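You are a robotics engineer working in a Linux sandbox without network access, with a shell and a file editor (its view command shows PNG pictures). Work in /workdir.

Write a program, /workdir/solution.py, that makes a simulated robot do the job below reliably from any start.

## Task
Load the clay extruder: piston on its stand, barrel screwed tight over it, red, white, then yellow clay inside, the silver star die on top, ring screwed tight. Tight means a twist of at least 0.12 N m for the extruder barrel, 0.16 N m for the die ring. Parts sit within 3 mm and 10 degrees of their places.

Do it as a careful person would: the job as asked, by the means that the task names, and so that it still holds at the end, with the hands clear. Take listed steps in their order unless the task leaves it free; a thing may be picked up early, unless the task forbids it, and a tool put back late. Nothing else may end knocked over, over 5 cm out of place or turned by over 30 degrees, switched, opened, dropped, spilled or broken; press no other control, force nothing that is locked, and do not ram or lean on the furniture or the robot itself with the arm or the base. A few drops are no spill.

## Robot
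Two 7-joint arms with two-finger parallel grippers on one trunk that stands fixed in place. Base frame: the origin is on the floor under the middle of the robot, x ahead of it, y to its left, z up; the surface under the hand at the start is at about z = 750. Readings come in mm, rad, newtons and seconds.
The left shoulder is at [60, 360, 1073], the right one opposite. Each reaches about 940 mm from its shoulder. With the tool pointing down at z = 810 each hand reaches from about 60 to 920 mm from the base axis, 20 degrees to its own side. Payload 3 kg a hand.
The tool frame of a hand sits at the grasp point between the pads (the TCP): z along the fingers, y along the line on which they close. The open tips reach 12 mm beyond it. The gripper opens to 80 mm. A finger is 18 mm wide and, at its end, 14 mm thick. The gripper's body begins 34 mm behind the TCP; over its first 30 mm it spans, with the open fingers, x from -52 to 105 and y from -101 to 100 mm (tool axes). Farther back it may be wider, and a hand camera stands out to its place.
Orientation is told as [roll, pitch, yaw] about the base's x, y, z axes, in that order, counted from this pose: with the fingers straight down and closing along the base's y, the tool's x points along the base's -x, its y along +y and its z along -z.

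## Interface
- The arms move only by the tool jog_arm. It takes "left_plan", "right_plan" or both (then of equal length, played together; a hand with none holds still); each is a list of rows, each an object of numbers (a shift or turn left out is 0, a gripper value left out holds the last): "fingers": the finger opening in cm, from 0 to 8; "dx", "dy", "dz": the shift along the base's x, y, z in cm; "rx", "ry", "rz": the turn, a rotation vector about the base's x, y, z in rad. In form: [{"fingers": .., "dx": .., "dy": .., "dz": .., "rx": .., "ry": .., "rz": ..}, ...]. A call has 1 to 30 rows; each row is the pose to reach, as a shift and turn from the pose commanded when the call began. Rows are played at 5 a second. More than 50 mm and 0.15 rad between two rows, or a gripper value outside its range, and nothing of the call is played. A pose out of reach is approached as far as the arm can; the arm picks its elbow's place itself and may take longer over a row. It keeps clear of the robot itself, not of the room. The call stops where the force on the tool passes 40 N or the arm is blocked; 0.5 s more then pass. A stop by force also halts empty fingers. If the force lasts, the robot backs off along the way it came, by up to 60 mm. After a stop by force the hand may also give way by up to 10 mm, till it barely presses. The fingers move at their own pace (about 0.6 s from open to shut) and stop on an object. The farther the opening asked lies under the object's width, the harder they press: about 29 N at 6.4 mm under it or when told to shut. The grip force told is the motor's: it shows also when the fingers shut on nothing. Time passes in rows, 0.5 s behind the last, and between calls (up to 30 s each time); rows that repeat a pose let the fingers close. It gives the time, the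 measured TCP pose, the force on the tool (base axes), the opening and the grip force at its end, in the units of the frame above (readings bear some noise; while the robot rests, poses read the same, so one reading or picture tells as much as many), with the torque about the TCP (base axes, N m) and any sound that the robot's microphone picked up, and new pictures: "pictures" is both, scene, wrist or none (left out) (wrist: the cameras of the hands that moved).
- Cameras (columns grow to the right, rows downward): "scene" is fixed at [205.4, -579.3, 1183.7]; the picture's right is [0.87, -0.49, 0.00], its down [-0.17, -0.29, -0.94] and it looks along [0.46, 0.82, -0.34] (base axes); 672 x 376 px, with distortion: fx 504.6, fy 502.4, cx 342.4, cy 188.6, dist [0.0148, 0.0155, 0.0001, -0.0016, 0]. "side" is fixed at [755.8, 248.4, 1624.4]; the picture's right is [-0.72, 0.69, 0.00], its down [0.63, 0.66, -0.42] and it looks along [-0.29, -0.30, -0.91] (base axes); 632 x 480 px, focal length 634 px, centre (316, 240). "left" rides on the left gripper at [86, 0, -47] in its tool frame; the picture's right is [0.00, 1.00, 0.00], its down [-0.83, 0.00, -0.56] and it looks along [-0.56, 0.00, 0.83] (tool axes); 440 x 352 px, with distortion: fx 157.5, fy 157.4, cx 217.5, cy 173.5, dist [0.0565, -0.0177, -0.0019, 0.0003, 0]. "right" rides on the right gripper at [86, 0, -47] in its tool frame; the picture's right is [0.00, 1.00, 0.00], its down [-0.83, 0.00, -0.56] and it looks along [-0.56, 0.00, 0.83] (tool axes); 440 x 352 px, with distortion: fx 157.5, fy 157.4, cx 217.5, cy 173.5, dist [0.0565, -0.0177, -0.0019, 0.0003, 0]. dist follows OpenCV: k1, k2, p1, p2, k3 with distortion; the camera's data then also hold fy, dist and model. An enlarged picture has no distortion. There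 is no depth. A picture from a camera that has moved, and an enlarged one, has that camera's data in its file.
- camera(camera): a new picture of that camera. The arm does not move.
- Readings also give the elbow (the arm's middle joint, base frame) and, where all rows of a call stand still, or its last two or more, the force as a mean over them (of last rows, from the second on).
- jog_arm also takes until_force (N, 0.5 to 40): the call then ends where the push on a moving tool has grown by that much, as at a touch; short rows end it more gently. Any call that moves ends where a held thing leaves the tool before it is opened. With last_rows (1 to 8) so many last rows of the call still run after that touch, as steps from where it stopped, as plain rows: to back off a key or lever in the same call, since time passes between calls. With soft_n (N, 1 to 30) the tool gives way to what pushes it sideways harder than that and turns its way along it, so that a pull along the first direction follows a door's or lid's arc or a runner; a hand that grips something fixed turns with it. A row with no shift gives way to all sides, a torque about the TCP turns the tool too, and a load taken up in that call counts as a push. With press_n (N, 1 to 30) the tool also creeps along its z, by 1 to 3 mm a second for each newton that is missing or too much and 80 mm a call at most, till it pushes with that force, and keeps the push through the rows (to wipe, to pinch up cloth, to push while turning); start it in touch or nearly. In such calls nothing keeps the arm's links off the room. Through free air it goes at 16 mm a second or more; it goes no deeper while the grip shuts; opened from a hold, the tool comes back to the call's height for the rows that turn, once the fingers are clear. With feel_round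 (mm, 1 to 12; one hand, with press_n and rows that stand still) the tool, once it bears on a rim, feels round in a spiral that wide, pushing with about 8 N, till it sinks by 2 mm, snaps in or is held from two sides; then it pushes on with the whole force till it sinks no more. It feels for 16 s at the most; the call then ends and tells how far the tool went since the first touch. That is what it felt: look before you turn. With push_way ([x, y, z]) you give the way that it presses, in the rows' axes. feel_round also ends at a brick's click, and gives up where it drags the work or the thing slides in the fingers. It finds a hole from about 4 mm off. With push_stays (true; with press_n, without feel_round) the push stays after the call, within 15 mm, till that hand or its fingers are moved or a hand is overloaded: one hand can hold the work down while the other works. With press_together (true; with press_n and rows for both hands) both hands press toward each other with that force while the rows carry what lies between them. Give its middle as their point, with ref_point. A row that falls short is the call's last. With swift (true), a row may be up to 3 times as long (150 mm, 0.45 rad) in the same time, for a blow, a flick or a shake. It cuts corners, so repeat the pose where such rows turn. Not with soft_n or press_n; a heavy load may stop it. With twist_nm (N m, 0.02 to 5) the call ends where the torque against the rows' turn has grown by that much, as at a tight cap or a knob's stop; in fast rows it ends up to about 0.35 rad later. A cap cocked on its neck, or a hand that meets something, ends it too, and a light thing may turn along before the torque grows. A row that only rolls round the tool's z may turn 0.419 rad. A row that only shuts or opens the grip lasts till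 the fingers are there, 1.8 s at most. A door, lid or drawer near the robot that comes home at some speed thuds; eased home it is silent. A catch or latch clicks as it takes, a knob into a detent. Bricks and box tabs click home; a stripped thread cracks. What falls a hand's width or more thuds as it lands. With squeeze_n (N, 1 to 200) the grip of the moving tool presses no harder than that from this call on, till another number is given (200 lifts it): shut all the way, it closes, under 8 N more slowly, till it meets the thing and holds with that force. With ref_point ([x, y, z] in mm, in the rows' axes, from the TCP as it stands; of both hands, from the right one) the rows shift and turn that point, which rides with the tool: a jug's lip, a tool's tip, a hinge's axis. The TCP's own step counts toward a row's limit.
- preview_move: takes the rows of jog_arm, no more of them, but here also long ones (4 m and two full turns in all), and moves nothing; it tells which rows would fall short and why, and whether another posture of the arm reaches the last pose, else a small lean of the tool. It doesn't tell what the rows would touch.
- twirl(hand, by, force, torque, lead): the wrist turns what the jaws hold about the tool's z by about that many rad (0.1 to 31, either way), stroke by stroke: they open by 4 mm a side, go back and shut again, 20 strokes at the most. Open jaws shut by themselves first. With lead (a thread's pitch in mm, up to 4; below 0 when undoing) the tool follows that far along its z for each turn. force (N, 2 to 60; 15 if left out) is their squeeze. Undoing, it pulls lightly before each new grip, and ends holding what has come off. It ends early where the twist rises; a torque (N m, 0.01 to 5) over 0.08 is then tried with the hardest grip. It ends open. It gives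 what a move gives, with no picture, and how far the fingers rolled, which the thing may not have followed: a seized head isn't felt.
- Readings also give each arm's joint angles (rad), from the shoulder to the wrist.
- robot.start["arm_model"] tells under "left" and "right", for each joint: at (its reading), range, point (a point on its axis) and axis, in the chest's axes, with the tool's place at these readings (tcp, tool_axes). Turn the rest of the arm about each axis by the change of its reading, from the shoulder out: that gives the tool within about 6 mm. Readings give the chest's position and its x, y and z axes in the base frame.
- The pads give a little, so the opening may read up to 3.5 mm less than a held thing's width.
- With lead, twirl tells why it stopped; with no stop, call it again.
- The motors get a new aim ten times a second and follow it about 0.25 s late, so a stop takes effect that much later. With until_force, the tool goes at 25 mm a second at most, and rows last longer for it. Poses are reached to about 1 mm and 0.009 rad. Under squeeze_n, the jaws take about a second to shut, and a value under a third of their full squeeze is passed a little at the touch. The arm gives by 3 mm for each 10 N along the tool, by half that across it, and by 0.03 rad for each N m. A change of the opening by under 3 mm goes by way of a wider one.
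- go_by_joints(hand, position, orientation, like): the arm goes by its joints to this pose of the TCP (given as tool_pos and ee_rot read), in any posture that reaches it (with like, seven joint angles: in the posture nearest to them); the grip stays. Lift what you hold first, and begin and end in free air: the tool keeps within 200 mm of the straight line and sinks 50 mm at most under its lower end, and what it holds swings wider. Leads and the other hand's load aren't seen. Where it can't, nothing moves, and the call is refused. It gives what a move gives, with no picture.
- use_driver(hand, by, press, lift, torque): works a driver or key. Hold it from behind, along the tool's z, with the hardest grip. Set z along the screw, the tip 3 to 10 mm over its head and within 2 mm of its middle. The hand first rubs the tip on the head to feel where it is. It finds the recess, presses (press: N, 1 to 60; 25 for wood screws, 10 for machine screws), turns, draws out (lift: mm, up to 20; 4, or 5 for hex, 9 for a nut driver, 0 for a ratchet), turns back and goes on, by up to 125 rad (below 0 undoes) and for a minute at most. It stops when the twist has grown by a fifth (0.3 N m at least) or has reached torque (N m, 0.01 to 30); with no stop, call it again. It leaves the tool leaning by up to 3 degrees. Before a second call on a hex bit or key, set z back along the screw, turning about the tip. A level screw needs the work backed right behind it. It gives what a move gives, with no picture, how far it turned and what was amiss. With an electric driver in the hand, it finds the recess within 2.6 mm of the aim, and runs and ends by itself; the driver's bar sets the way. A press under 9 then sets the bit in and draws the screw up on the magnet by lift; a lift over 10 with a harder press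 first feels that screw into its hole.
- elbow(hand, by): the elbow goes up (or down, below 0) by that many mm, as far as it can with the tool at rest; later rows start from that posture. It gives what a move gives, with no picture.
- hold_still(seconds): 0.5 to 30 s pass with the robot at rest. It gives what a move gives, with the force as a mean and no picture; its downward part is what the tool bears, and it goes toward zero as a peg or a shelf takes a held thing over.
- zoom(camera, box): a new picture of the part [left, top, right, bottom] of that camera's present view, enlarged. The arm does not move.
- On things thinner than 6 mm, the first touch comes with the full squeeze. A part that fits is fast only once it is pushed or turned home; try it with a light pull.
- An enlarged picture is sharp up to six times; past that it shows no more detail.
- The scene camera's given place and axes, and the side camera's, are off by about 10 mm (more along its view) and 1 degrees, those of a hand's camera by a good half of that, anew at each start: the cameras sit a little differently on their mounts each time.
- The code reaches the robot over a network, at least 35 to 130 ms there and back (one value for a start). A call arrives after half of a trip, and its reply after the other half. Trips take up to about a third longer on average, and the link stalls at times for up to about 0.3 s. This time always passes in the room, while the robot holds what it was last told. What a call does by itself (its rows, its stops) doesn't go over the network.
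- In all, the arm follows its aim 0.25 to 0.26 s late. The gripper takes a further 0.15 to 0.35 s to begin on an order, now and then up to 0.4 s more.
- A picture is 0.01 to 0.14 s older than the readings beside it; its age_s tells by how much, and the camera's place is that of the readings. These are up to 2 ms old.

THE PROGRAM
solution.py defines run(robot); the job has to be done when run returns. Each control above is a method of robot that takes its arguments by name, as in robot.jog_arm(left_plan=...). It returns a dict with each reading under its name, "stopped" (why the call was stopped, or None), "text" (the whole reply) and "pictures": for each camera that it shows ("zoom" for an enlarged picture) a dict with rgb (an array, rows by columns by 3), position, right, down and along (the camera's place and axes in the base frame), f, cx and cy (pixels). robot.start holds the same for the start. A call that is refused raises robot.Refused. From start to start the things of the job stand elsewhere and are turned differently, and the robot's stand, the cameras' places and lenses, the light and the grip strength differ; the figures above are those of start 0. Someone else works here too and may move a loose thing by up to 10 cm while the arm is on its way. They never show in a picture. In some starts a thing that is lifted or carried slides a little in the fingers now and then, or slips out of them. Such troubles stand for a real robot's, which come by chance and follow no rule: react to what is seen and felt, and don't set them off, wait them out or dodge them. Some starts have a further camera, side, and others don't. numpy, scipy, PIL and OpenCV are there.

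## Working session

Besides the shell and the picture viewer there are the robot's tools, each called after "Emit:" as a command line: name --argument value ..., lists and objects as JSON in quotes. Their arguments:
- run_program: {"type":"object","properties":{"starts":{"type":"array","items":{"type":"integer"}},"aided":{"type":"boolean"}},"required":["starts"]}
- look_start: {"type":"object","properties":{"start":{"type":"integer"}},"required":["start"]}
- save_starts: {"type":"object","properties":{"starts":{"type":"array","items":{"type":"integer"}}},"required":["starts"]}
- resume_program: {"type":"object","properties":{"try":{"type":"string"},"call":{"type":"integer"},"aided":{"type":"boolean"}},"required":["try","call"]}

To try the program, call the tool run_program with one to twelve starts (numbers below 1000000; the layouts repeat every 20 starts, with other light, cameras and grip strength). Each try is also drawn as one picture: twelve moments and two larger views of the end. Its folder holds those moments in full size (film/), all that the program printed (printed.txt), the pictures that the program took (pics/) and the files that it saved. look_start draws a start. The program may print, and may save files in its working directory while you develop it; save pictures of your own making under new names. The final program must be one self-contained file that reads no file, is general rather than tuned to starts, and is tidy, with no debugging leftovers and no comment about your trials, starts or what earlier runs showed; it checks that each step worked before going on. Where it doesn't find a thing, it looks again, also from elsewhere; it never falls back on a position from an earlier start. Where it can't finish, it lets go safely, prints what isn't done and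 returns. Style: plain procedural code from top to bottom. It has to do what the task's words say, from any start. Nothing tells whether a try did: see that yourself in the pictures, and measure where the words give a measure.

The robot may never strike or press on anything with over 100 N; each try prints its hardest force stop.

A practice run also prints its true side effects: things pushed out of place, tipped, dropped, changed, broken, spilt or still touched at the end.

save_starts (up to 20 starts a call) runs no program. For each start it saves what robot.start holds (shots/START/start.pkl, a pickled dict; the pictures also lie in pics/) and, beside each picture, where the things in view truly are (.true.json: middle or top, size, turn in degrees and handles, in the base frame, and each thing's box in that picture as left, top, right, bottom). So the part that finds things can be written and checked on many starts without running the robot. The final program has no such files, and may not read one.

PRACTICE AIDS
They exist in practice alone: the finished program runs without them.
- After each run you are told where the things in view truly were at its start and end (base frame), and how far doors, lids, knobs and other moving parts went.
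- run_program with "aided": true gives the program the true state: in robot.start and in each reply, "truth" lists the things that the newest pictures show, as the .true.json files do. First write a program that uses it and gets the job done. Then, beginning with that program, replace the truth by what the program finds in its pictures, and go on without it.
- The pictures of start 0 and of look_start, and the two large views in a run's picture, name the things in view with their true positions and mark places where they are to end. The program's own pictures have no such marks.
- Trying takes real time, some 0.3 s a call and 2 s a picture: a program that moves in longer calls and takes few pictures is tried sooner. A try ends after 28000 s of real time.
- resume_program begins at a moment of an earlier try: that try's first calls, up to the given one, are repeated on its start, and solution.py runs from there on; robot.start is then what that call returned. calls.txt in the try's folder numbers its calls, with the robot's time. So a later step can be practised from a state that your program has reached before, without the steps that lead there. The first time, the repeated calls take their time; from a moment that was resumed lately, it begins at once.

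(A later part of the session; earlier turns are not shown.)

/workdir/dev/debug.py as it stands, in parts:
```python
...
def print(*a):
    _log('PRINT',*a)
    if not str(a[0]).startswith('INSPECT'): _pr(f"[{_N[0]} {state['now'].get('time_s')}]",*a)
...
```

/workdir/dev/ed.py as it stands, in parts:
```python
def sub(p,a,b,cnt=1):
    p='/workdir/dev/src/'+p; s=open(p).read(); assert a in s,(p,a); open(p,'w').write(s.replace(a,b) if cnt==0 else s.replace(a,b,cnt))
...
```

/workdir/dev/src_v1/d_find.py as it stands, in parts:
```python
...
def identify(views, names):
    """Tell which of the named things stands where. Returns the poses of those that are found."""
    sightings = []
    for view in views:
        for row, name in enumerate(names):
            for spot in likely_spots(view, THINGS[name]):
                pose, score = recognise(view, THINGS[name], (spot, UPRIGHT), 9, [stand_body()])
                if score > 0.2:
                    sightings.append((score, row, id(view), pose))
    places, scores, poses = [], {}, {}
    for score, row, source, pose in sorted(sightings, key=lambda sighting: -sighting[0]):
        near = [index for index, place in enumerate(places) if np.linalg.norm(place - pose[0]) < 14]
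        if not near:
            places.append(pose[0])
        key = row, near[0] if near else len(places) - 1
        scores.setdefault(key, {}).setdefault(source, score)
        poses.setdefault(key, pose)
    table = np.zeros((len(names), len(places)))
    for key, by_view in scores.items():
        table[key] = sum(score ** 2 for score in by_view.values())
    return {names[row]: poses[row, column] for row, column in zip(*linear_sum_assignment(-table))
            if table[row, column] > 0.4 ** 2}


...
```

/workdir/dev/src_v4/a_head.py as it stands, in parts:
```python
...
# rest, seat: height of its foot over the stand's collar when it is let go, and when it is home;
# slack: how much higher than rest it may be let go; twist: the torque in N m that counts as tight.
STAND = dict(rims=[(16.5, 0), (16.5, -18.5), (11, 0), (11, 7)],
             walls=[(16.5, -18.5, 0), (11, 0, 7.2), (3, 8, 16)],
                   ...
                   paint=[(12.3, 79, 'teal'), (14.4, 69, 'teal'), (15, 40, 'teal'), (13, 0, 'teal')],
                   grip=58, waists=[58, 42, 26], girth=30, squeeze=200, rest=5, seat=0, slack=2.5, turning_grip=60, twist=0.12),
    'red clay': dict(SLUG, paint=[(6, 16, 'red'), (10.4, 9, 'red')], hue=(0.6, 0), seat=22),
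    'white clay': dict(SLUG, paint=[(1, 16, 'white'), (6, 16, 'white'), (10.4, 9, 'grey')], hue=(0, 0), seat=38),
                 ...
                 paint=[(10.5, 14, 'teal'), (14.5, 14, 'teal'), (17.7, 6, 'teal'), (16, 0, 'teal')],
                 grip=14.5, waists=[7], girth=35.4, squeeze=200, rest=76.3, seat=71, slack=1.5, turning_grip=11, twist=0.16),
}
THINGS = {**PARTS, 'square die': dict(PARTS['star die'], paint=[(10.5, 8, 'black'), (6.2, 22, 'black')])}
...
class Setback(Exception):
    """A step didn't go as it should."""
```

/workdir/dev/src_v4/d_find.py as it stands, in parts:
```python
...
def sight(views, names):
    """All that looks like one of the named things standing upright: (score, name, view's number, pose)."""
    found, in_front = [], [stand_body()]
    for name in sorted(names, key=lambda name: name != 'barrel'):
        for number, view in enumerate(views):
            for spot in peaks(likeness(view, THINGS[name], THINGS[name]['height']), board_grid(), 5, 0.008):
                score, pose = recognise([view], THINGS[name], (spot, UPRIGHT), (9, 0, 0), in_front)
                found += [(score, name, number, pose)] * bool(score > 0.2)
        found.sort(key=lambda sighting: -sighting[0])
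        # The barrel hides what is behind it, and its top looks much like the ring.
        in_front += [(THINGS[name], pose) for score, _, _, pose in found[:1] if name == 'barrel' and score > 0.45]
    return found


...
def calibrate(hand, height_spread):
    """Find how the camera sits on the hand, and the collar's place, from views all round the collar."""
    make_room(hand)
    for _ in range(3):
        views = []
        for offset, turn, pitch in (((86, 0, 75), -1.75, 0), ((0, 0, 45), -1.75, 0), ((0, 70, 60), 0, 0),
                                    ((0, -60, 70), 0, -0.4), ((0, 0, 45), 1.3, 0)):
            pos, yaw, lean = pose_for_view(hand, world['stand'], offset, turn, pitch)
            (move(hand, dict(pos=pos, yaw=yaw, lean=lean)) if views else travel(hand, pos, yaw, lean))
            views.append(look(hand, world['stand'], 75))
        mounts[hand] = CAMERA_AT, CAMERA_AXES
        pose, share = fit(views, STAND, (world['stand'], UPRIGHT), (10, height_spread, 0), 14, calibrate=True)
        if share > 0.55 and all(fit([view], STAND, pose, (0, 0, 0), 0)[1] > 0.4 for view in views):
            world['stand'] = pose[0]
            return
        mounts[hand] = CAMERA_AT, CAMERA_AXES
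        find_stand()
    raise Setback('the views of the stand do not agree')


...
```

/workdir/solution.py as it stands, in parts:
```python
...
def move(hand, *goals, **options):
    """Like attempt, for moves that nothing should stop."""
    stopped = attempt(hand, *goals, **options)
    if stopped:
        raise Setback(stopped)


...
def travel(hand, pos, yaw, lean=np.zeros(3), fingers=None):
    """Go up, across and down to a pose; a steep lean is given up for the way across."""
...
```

```bash
cd /workdir; sed -n 689,1215p solution.py
```

```text
# ---------------------------------------------------------------- picking up

def block(xs, ys, zs):
    """Points about 8 mm apart that fill a box."""
    steps = [np.linspace(low, high, int((high - low) / 8) + 2) for low, high in (xs, ys, zs)]
    return np.stack(np.meshgrid(*steps), -1).reshape(-1, 3)


def skin(shape, pose):
    """Points on a shape's walls."""
    rings = [circle(radius, height, 16) for radius, low, high in shape['walls']
             for height in np.linspace(low, high, int((high - low) / 10) + 2)]
    return pose[0] + np.vstack(rings) @ pose[1].T


def obstacles(name):
    """Points on the stand (plate, column, crank, extruder) and on all loose things but the named one."""
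    frame = [block((-40, 50), (-55, 55), (8, 11)), block((-12, 50), (-12, 12), (11, COLLAR_HEIGHT)),
             block((-39, -27), (-6, 6), (11, 46))]
    frame = Rot.from_euler('z', world['turn']).apply(np.vstack(frame)) + at_height(world['stand'], board_height())
    loose = [skin(THINGS[other], pose) for other, pose in world['loose'].items() if other != name]
    return np.vstack([frame, skin(*stand_body()), *loose])


def surroundings(name, spot):
    """The obstacles near a spot, with a layer for whatever lies behind and beside the parts' area."""
    low, high = world['area']
    layer = table_grid(spot, board_height() + 16, (160, 160))[::8, ::8].reshape(-1, 3)
    outside = (layer[:, 0] > high[0] + 40) | (layer[:, 1] < low[1] - 60) | (layer[:, 1] > high[1] + 60)
    points = np.vstack([obstacles(name), layer[outside & (np.linalg.norm(layer - spot, axis=1) > 60)]])
    reach = np.where(points[:, 2] > board_height() + 60, 400, 170)
    return points[np.linalg.norm((points - spot)[:, :2], axis=1) < reach]


def hand_boxes(hand, opening):
    """The hand as boxes in its tool frame: x, y and z from and to, and the gap that is comfortable."""
    half, side = opening / 2, SIDES[hand]
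    return np.array([
        (-9.5, 9.5, -half - 14, half + 14, -8, 12.5, 8),        # fingertips
        (-12, 12, -half - 27, half + 27, -34, -8, 8),           # fingers
        (-26, 26, -102, 102, -135, -34, 16),                    # body
        (-56, 0, -19, 19, -110, -40, 16),                       # box at the back
        (0, 114, -19, 19, -110, -44, 16),                       # camera
        (-45, 45, -20, 20, -200, -105, 16),                     # wrist
        (-37, 37, *sorted((-40 * side, 62 * side)), -200, -105, 16),
        (-30, 30, *sorted((0, 97 * side)), -200, -118, 16),
        (-90, 90, -90, 90, -360, -200, 16)])


def clearance(boxes, pose, points):
    """The least gap between a hand's boxes and the points, as a share of what is comfortable."""
    tool = attitude(pose).as_matrix() @ TOOL_DOWN
    local = ((points - pose['pos']) @ tool)[:, None]
    beyond = np.maximum(boxes[:, 0:6:2] - local, local - boxes[:, 1:6:2])
    gaps = np.linalg.norm(np.maximum(beyond, 0), axis=2) + np.minimum(beyond.max(2), 0)
    return (gaps / boxes[:, 6]).min(initial=1.0)


def hand_drop(hand, pitch):
    """How far under the TCP the hand's lowest corner is when it leans by this pitch."""
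    boxes = hand_boxes(hand, 0)
    return (np.max(-boxes[:, :2] * np.sin(pitch), 1) + boxes[:, 5] * np.cos(pitch)).max()


def is_upright(pose):
    return tilt_of(pose) < 0.08


def by_its_ends(pose, direction):
    return abs(pose[1][:, 2] @ direction) > 0.7


def width_along(part, pose, direction):
    """How wide the part is for fingers that close in this direction."""
    if is_upright(pose):
        return part['girth']
    return part['height'] if by_its_ends(pose, direction) else 2 * max(part['rims'])[0]


def righting(hand, part, hold):
    """How best to put a held part down: the hand's pitch, the TCP's height, and the quarter turns then left to do."""
    choices = []
    for pitch in np.arange(-26, 27) * 0.05:
        tool = Rot.from_euler('y', pitch).as_matrix() @ TOOL_DOWN
        pose = tool @ hold[0], tool @ hold[1]
        hang, drop = -lowest_point(part, pose), hand_drop(hand, pitch)
        tilt = tilt_of(pose) if ON_HEAD in part['tilts'] else min(tilt_of(pose), np.pi - tilt_of(pose))
        turns = round(tilt / ON_SIDE)
        askew = abs(tilt - turns * ON_SIDE)
        if drop < hang + 1 and askew < np.arctan2(part['girth'], part['height']) - 0.15 or pitch == 0:
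            choices.append((turns + askew, pitch, max(hang + 0.5, drop + 3)))
    left, pitch, height = min(choices)
    return pitch, height, left


def grasp_pose(hand, part, pose, yaw, pitch, waist):
    """The hand's pose that has the part between the pads, with the hand clear of the ground."""
    grasp = dict(yaw=yaw, lean=np.array([0, pitch, 0]))
    if is_upright(pose):
        return dict(grasp, pos=on_axis(pose, part['grip'] + 5 * abs(pitch)))
    tool = attitude(grasp).as_matrix() @ TOOL_DOWN
    point, ground = on_axis(pose, waist), lowest_point(part, pose)
    if by_its_ends(pose, tool[:, 1]):
        # Near the rim, since the middle may be hollow.
        point = point - tool[:, 2] * (part['girth'] / 2 - 7)
    if np.linalg.norm((point - world['stand'])[:2]) < 20 and ground > world['stand'][2] - 10:
        ground = world['stand'][2] + assembly()['height']
    height = max(point[2], ground + hand_drop(hand, pitch) + 2, pose[0][2] - 18)
    return dict(grasp, pos=point + tool[:, 2] * (height - point[2]) / tool[2, 2])


def ways_to_take(hand, part, pose):
    """The yaws, pitches and places on a part's axis at which the fingers meet it squarely."""
    low, high = yaw_range(hand, pose[0])
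    yaws = np.arange(low, high, 0.1)
    if np.sin(tilt_of(pose)) > 0.12:
        either_way = part['height'] < 20 and abs(tilt_of(pose) - ON_SIDE) < 0.15
        yaws = np.arctan2(pose[1][1, 2], pose[1][0, 2]) + np.pi * np.arange(-2, 2.1, 0.5 if either_way else 1)
    waists = part['waists'][:1 if is_upright(pose) else None]
    return [(yaw, pitch, waist) for pitch in (-0.42, -0.2, 0, 0.2, 0.4, 0.6) for waist in waists
            for yaw in yaws if low <= yaw <= high]


def plan_grasp(name):
    """The hand and the way to take the part with the most room to spare and the least ado."""
    part, pose, choices = PARTS[name], world['loose'][name], []
    points, own = surroundings(name, on_axis(pose, part['height'] / 2)), skin(part, pose)
    for hand in SIDES:
        for yaw, pitch, waist in ways_to_take(hand, part, pose):
            grasp = grasp_pose(hand, part, pose, yaw, pitch, waist)
            tool = attitude(grasp).as_matrix() @ TOOL_DOWN
            boxes = hand_boxes(hand, width_along(part, pose, tool[:, 1]) + 10)
            room = clearance(boxes, grasp, points)
            if room < 0.1 or clearance(boxes[2:], grasp, own) < 0.1:
                continue
            effort = strain(hand, grasp) + strain(hand, dict(pos=world['stand'], yaw=0, lean=np.zeros(3)))
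            effort += from_shoulder(hand, pose[0])[0] / 1000 + 0.03 * abs(yaw - working_yaw(hand))
            effort += 0.3 * sum(other == hand and abs(turn - yaw) < 0.5 for other, turn in world['tried'])
            if is_upright(pose):
                effort += 2 * abs(pitch)
            else:
                effort += 1.5 * righting(hand, part, ((pose[0] - grasp['pos']) @ tool, tool.T @ pose[1]))[2]
            choices.append((room - effort, hand, (yaw, pitch, waist)))
    if not choices:
        raise Setback(f'there is no room for the hand at the {name}')
    _, hand, way = max(choices)
    world['tried'].append((hand, way[0]))
    return hand, way


def check_neighbours(hand, name):
    """From above the part: the things around it must still be where they were seen."""
    spot = world['loose'][name][0]
    view = look(hand, spot, 220)
    bodies = {other: (THINGS[other], pose) for other, pose in world['loose'].items()}
    for other, (shape, pose) in bodies.items():
        around = [stand_body()] + [body for key, body in bodies.items() if key != other]
        rim = on_axis(pose, shape['height']) + circle(15, 0, 8)
        in_sight = in_picture(view, project(view, rim)).all() and unhidden(rim, camera_of(view)[0], around).all()
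        if other != name and in_sight and np.linalg.norm(pose[0] - spot) < 120:
            if recognise([view], shape, pose, (3, 0, 0), around)[0] < 0.15:
                raise Setback(f'the {other} has been moved')


def look_at(hand, part, pose):
    return look(hand, on_axis(pose, part['height'] / 2), max(1.25 * part['height'], 2 * part['girth'], 48))


def measure_closely(hand, name):
    """The pose of an upright part under the hand. It must not look more like another, or itself upside down."""
    part, before = PARTS[name], world['loose'][name]
    views = [look_at(hand, part, before)]
    score, pose = recognise(views, part, before, (10, 5, 0), [stand_body()])
    rivals = [(THINGS[other], before) for other in look_alikes(name)]
    rivals += [(part, resting(part, before[0], ON_HEAD, 0))] * (ON_HEAD in part['tilts'])
    if score < max([0.45] + [recognise(views, *rival, (10, 0, 0), [stand_body()])[0] for rival in rivals]):
        raise Setback(f'the {name} is not as it was seen')
    return pose


def approach(hand, name, grasp):
    """Bring the open hand close over the part, slowly where it is among taller things."""
    pose = world['loose'][name]
    make_room(hand)
    if elbow_has_strayed(hand):
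        park(hand)
    close = max(pose[0][2], on_axis(pose, PARTS[name]['height'])[2], grasp['pos'][2] - 3) + 28
    high = max(safe_height(), board_height() + 150, close + 20)
    travel(hand, at_height(grasp['pos'], high), grasp['yaw'], grasp['lean'], fingers=world['opening'])
    if len(world['tried']) < 3:
        check_neighbours(hand, name)
    tallest = board_height() + max(THINGS[other]['height'] for other in world['loose'])
    move(hand, dict(pos=at_height(grasp['pos'], max(close, tallest + 20))))
    if close < tallest + 20:
        move(hand, dict(pos=at_height(grasp['pos'], close)), step=5, until_force=6)


def check_holding(hand, width):
    opening = state['now'][hand + '_width']
    if not width - 4.5 < opening < width + 1.5:
        raise Setback(f'the fingers are {opening} mm apart')


def in_tool_frame(hand, pose):
    tcp, tool = measured(hand)
    return (pose[0] - tcp) @ tool, tool.T @ pose[1]


def in_base_frame(hand, pose):
    tcp, tool = measured(hand)
    return tcp + tool @ pose[0], tool @ pose[1]


def pick(name):
    """Take hold of the part. Returns the hand."""
    part, pose = PARTS[name], world['loose'][name]
    hand, way = plan_grasp(name)
    grasp = grasp_pose(hand, part, pose, *way)
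    width = width_along(part, pose, attitude(grasp).apply([0, 1, 0]))
    world['opening'] = width + 10
    approach(hand, name, grasp)
    if is_upright(pose):
        pose = measure_closely(hand, name)
    gap = lowest_point(part, pose) - board_height()
    if abs(gap) < 2.5:
        pose = pose[0] - UP * gap, pose[1]
    pos = grasp_pose(hand, part, pose, *way)['pos']
    if attempt(hand, dict(pos=at_height(pos, aims[hand]['pos'][2] - 8)), dict(pos=pos), step=5, until_force=6):
        if aims[hand]['pos'][2] > pos[2] + 6:
            raise Setback(f'the fingers meet something on their way to the {name}')
        move(hand, dict(pos=aims[hand]['pos'] + UP))
    move(hand, fingers=0, rest=2, squeeze_n=part['squeeze'])
    check_holding(hand, width)
    if is_upright(pose):
        pose, share = fit([look_at(hand, part, pose)], part, pose, (3, 0, 0), 2)
        if share < 0.4:
            raise Setback(f'the {name} does not sit well between the fingers')
    world['held'], world['hold'] = name, in_tool_frame(hand, pose)
    return hand


def let_go(hand):
    world['held'] = None
    move(hand, fingers=np.clip(state['now'][hand + '_width'] + 11, world['opening'], 80), rest=2)


def set_down(hand):
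    """Put the held part on a free spot, as near to upright as the hand can lean there."""
    name = world['held']
    pitch, height, _ = righting(hand, PARTS[name], world['hold'])
    low, high = world['area']
    spots = table_grid((low + high) / 2, board_height() + height, (high - low) / 2 - 10)
    choices = []
    for spot in spots[::8, ::8].reshape(-1, 3):
        points = surroundings(name, spot)
        space = np.linalg.norm((points - spot)[:, :2], axis=1).min(initial=100)
        apart = np.linalg.norm((spot - world['stand'])[:2])
        for yaw in np.arange(*yaw_range(hand, spot), 0.3) if space > 35 else ():
            pose = dict(pos=spot, yaw=yaw, lean=np.array([0, pitch, 0]))
            room = clearance(hand_boxes(hand, state['now'][hand + '_width'] + 11), pose, points)
            if room > 0.3:
                effort = strain(hand, pose) + from_shoulder(hand, spot)[0] / 1000
                choices.append((room + space / 100 + min(apart, 140) / 200 - effort, pose))
    if not choices:
        raise Setback(f'there is no room to put the {name} down')
    pose = max(choices, key=lambda choice: choice[0])[1]
    travel(hand, pose['pos'] + 15 * UP, pose['yaw'], pose['lean'])
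    attempt(hand, dict(pos=pose['pos']), step=3, until_force=4)
    let_go(hand)
    move(hand, dict(pos=at_height(pose['pos'], safe_height())), rest=0)


# ---------------------------------------------------------------- putting in place

def check_hold(hand, most, others=()):
    """Look at the held part and note how far, at most, it has slid between the fingers. Returns its foot."""
    part = PARTS[world['held']]
    check_holding(hand, part['girth'])
    pose = in_base_frame(hand, world['hold'])
    view = look_at(hand, part, pose)
    share = fit([view], part, pose, (0.15, 0.15, 0), 0, others)[1]
    slides = [fit([view], part, (pose[0] - UP * drop, pose[1]), (0.15, 2, 0), 0, others)
              for drop in np.arange(-6, most, 1.5)]
    slid, slid_share = max(slides, key=lambda slide: slide[1])
    if slid_share > share + 0.08:
        pose, share = slid, slid_share
        world['hold'] = in_tool_frame(hand, pose)
    if share < 0.3:
        raise Setback(f"the {world['held']} has turned between the fingers")
    return pose[0]


def holding_upright(foot, yaw):
    """The hand's pose that has the held part upright with its foot at this point."""
    axis = TOOL_DOWN @ world['hold'][1][:, 2]
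    pose = dict(yaw=yaw, lean=np.cross(axis, UP) / np.sinc(np.arccos(min(axis[2], 1)) / np.pi))
    return dict(pose, pos=foot - attitude(pose).apply(TOOL_DOWN @ world['hold'][0]))


def locate_stand(hand):
    """Measure the stand's axis by its top, past the part that hangs over it. Returns whether it is there."""
    shape, pose = stand_body()
    held = [(PARTS[world['held']], in_base_frame(hand, world['hold']))]
    view = look(hand, pose[0] + UP * (shape['height'] - 12), 60)
    pose, share = fit([view], shape, pose, (5, 0, 0), 8, held)
    if share > 0.45:
        world['stand'] = pose[0]
    return share > 0.45


def centre_over_stand(hand, height, yaw):
    """Bring the held part's foot onto the stand's axis at this height over the collar."""
    for nudge in range(4):
        foot = world['stand'] + UP * (height + 1.5 * (nudge % 2))
        move(hand, holding_upright(foot, yaw), step=10)
        miss = (in_base_frame(hand, world['hold'])[0] - foot) * [1, 1, 0]
        if np.linalg.norm(miss) < 0.55:
            return
        aims[hand]['pos'] = aims[hand]['pos'] + 0.6 * miss


def insert(hand, name):
    """Lower the held part onto or into the extruder; where it catches on a rim, look and aim again."""
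    part, yaw, top = PARTS[name], working_yaw(hand), assembly()['height']
    for trial in range(4):
        make_room(hand)
        travel(hand, **holding_upright(world['stand'] + UP * (top + 20), yaw))
        check_hold(hand, 13)
        if not locate_stand(hand):
            find_stand()
            continue
        centre_over_stand(hand, top + 2, yaw)
        way = in_base_frame(hand, world['hold'])[0][2] - world['stand'][2] - part['rest']
        stopped = attempt(hand, dict(pos=aims[hand]['pos'] - UP * way), step=1.0, until_force=4)
        check_holding(hand, part['girth'])
        if 'clay' in name and not stopped:
            return
        entered = in_base_frame(hand, world['hold'])[0][2] - world['stand'][2] < top - 1.2
        if 'clay' not in name or entered or trial > 1:
            attempt(hand, rest=8, press_n=5)
        foot = check_hold(hand, 5, [stand_body()])
        if foot[2] - world['stand'][2] < part['rest'] + part['slack']:
            world['stand'][:2] = foot[:2]
            return
        move(hand, dict(pos=aims[hand]['pos'] + UP * (world['stand'][2] + top + 20 - foot[2])), step=10)
    raise Setback(f'the {name} does not go in')


def turn_until(hand, yaw, roll, torque):
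    """Turn the held part clockwise, pushing so that the stand stays put. Returns whether the torque stopped it."""
    stopped = attempt(hand, dict(yaw=yaw), roll=roll, rest=0, press_n=10, twist_nm=torque)
    if stopped and 'torque' not in stopped:
        raise Setback(stopped)
    return bool(stopped)


def screw(hand, name):
    """Run the part down its thread in quick strokes; once it is snug, tighten it slowly."""
    part = PARTS[name]
    low, high = yaw_range(hand, world['stand'])
    centre = world['stand'] + UP * (part['seat'] + part['turning_grip'])
    if np.linalg.norm(aims[hand]['pos'] - centre) > 20:
        travel(hand, centre + 40 * UP, high, fingers=part['girth'] + 10)
    snug, margin = False, 0.14
    for _ in range(12):
        move(hand, dict(pos=centre, lean=np.zeros(3)), dict(yaw=high), step=10)
        move(hand, fingers=0, squeeze_n=200)
        check_holding(hand, part['girth'])
        if not snug:
            snug = turn_until(hand, low, 0.3, 0.08)
        elif turn_until(hand, high - 1.15, 0.04, part['twist'] + margin):
            let_go(hand)
            return
        else:
            snug, margin = False, 0.06
        let_go(hand)
    raise Setback(f'the {name} does not come tight')


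def look_at_top(hand, name):
    """Two pictures of the extruder's top: from the side, and from straight above."""
    part, views = PARTS[name], []
    top = world['stand'] + UP * max(assembly()['height'], part['seat'] + part['height'])
    make_room(hand)
    for offset in ((0, 0, 42), (86, 0, 42)):
        travel(hand, *pose_for_view(hand, top, offset, -1.75), fingers=60)
        views.append(look(hand, top - UP * 5, 64))
    return views


def height_over_seat(views, name):
    """How high over its seat the part stands, upright on the stand's axis; None if it doesn't."""
    part = PARTS[name]
    seat = world['stand'] + UP * part['seat']
    if 'clay' in name:
        pose, share = fit(views[1:], part, (seat, UPRIGHT), (2, 3, 0), 3)
        middle = project(views[1], on_axis(pose, part['height']) + circle(4, 0, 24))
        red, green, blue = np.median(sample(views[1]['smooth'], middle[None])[0], 0)
        inside = np.linalg.norm(np.subtract((red - green, green - blue), part['hue'])) < 0.3
        return 0.0 if inside and share > 0.5 and abs(pose[0][2] - seat[2]) < 7 else None
    pose, share = fit(views, part, (seat, UPRIGHT), (2, 4, 0.1), 7)
    if share * colour_match(views[1], part, pose) < 0.4 or tilt_of(pose) > 0.08:
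        return None
    return pose[0][2] - seat[2] if np.linalg.norm((pose[0] - seat)[:2]) < 5 else None


def confirm_seated(hand, name):
    views = look_at_top(hand, name)
    height = height_over_seat(views, name)
    if height is None or abs(height) > 1.8:
        raise Setback(f'the {name} is not on its seat')
    world['fitted'].append(name)
    world['stand'] = fit(views, *stand_body(), (3, 0, 0), 4)[0][0]


# ---------------------------------------------------------------- the job

def empty_hands():
    """Put down what is carried, and let go of anything else."""
    for hand in SIDES:
        aim_as_measured(hand)
        gripping = state['now'][hand + '_finger_force'] > 2
        if gripping and world['held'] and state['now'][hand + '_width'] > 5:
            if elbow_has_strayed(hand):
                park(hand)
            set_down(hand)
        elif gripping:
            let_go(hand)
    world['held'] = None


def take_stock(name):
    """Find out afresh where the part is. Returns whether it already rests in its place on the stand."""
    part = PARTS[name]
    empty_hands()
    views = look_at_top(nearer_hand(world['stand']), name)
    height = height_over_seat(views, name)
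    if height is not None and -1.8 < height < part['rest'] - part['seat'] + 1.8:
        return True
    score, pose = examine(views, part, world['stand'] + UP * (assembly()['height'] - 4))
    if score > 0.5:
        world['loose'][name] = pose
        return False
    if not confirm_stand(world['stand']):
        find_stand()
    search(name)
    return False


def load(name):
    """Fit one part, trying again after setbacks; one that has fallen over or is hard to get at is put right first."""
    world['tried'] = []
    for trial in range(10):
        try:
            hand = nearer_hand(world['stand'])
            if not (trial and take_stock(name)):
                if name not in world['loose']:
                    search(name)
                hand = pick(name)
                if not is_upright(world['loose'][name]) or np.linalg.norm(aims[hand]['lean']) > 0.3:
                    set_down(hand)
                    continue
                insert(hand, name)
                let_go(hand)
            world['loose'].pop(name, None)
            if 'twist' in PARTS[name]:
                screw(hand, name)
            confirm_seated(hand, name)
            return
        except Setback as reason:
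            print(f'Setback with the {name}: {reason}')
    raise Setback(f'the {name} could not be fitted')


def begin(robot):
    state.update(robot=robot, now=dict(robot.start), arms=robot.start['arm_model'], lenses=robot.start['pictures'])
    state['wrist_sign'] = {hand: state['arms'][hand]['axis'][6][2] for hand in SIDES}
    world.update(stand=np.array([0, 0, TABLE_HEIGHT + BOARD_THICKNESS + COLLAR_HEIGHT]),
                 loose={}, fitted=[], held=None, opening=0)
    for hand in SIDES:
        mounts[hand] = CAMERA_AT, CAMERA_AXES
        aim_as_measured(hand)


def prepare():
    """Find the stand, measure both hand cameras against it and map the loose things."""
    for _ in range(3):
        try:
            find_stand()
            first, second = sorted(SIDES, key=lambda hand: abs(aims[hand]['pos'][1]))
            calibrate(first, 10)
            calibrate(second, 0)
            survey()
            for name in PARTS:
                if name not in world['loose']:
                    search(name)
            return
        except Setback as reason:
            print(f'Setback while looking round: {reason}')
    raise Setback('the stand could not be measured')


def withdraw():
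    """Leave nothing in the hands and take them clear."""
    for _ in range(3):
        try:
            empty_hands()
            for hand in SIDES:
                park(hand)
            return
        except Setback as reason:
            print(f'Setback while withdrawing: {reason}')


def run(robot):
    begin(robot)
    try:
        prepare()
        for name in PARTS:
            load(name)
        print('The extruder is loaded.')
    except Setback as reason:
        missing = ', '.join(name for name in PARTS if name not in world['fitted'])
        print(f'Not done: {missing} ({reason}).')
    withdraw()
```

```bash
cd /workdir; awk 'length > 120 {print FILENAME": "FNR": "length}' dev/src/*.py; cat dev/ed.py; python3 -m pyflakes solution.py 2>&1 | head
```

```text
dev/src/a_head.py: 42: 128
dev/src/a_head.py: 53: 125
def sub(p,a,b,cnt=1):
    p='/workdir/dev/src/'+p; s=open(p).read(); assert a in s,(p,a); open(p,'w').write(s.replace(a,b) if cnt==0 else s.replace(a,b,cnt))
def between(p,a,b,new):
    p='/workdir/dev/src/'+p; s=open(p).read(); i=s.index(a); j=s.index(b,i) if b else len(s); open(p,'w').write(s[:i]+new+s[j:])
python3.13: No module named pyflakes
```

```bash
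cd /workdir/dev; python3 - <<'E'
from ed import *
sub('a_head.py',"""grip=58, waists=[58, 42, 26], girth=30, squeeze=200, rest=5, seat=0, slack=2.5, turning_grip=60, twist=0.12),""",
"""grip=58, waists=[58, 42, 26], girth=30, squeeze=200, rest=5, seat=0, slack=2.5,
                   turning_grip=60, twist=0.12),""")
sub('a_head.py',"""grip=14.5, waists=[7], girth=35.4, squeeze=200, rest=76.3, seat=71, slack=1.5, turning_grip=11, twist=0.16),""",
"""grip=14.5, waists=[7], girth=35.4, squeeze=200, rest=76.3, seat=71, slack=1.5,
                 turning_grip=11, twist=0.16),""")
sub('a_head.py',"""# slack: how much higher than rest it may be let go; twist: the torque in N m that counts as tight.
""","""# slack: how much higher than rest it may be let go; squeeze: the grip's limit in N;
# turning_grip: where it is held for screwing; twist: the torque in N m that counts as tight;
# hue: the logarithms of its red over green and its green over blue.
""")
sub('d_find.py',"""            (move(hand, dict(pos=pos, yaw=yaw, lean=lean)) if views else travel(hand, pos, yaw, lean))
""","""            if views:
                move(hand, dict(pos=pos, yaw=yaw, lean=lean))
            else:
                travel(hand, pos, yaw, lean)
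""")
sub('d_find.py',"""                found += [(score, name, number, pose)] * bool(score > 0.2)
""","""                if score > 0.2:
                    found.append((score, name, number, pose))
""")
sub('e_work.py','''"""Look at the held part and note how far, at most, it has slid between the fingers. Returns its foot."""''',
'''"""Look at the held part and note a slide of up to most mm between the fingers. Returns its foot."""''')
sub('e_work.py',"raise Setback('the stand could not be measured')","raise Setback('the stand and the parts could not all be found')")
E
./build.sh clean; cd ..; python3 - <<'E'
import ast,re
s=open('solution.py').read()
t=ast.parse(s)
names=[n.name for n in t.body if isinstance(n,(ast.FunctionDef,ast.ClassDef))]
names+= [x.id for n in t.body if isinstance(n,ast.Assign) for tt in n.targets for x in ast.walk(tt) if isinstance(x,ast.Name)]
for n in names:
    if len(re.findall(r'\b'+n+r'\b',s))<2: print('unused',n)
print('truth' in s, 'open(' in s)
E
```

```text
1223 ../solution.py
unused run
False False
```

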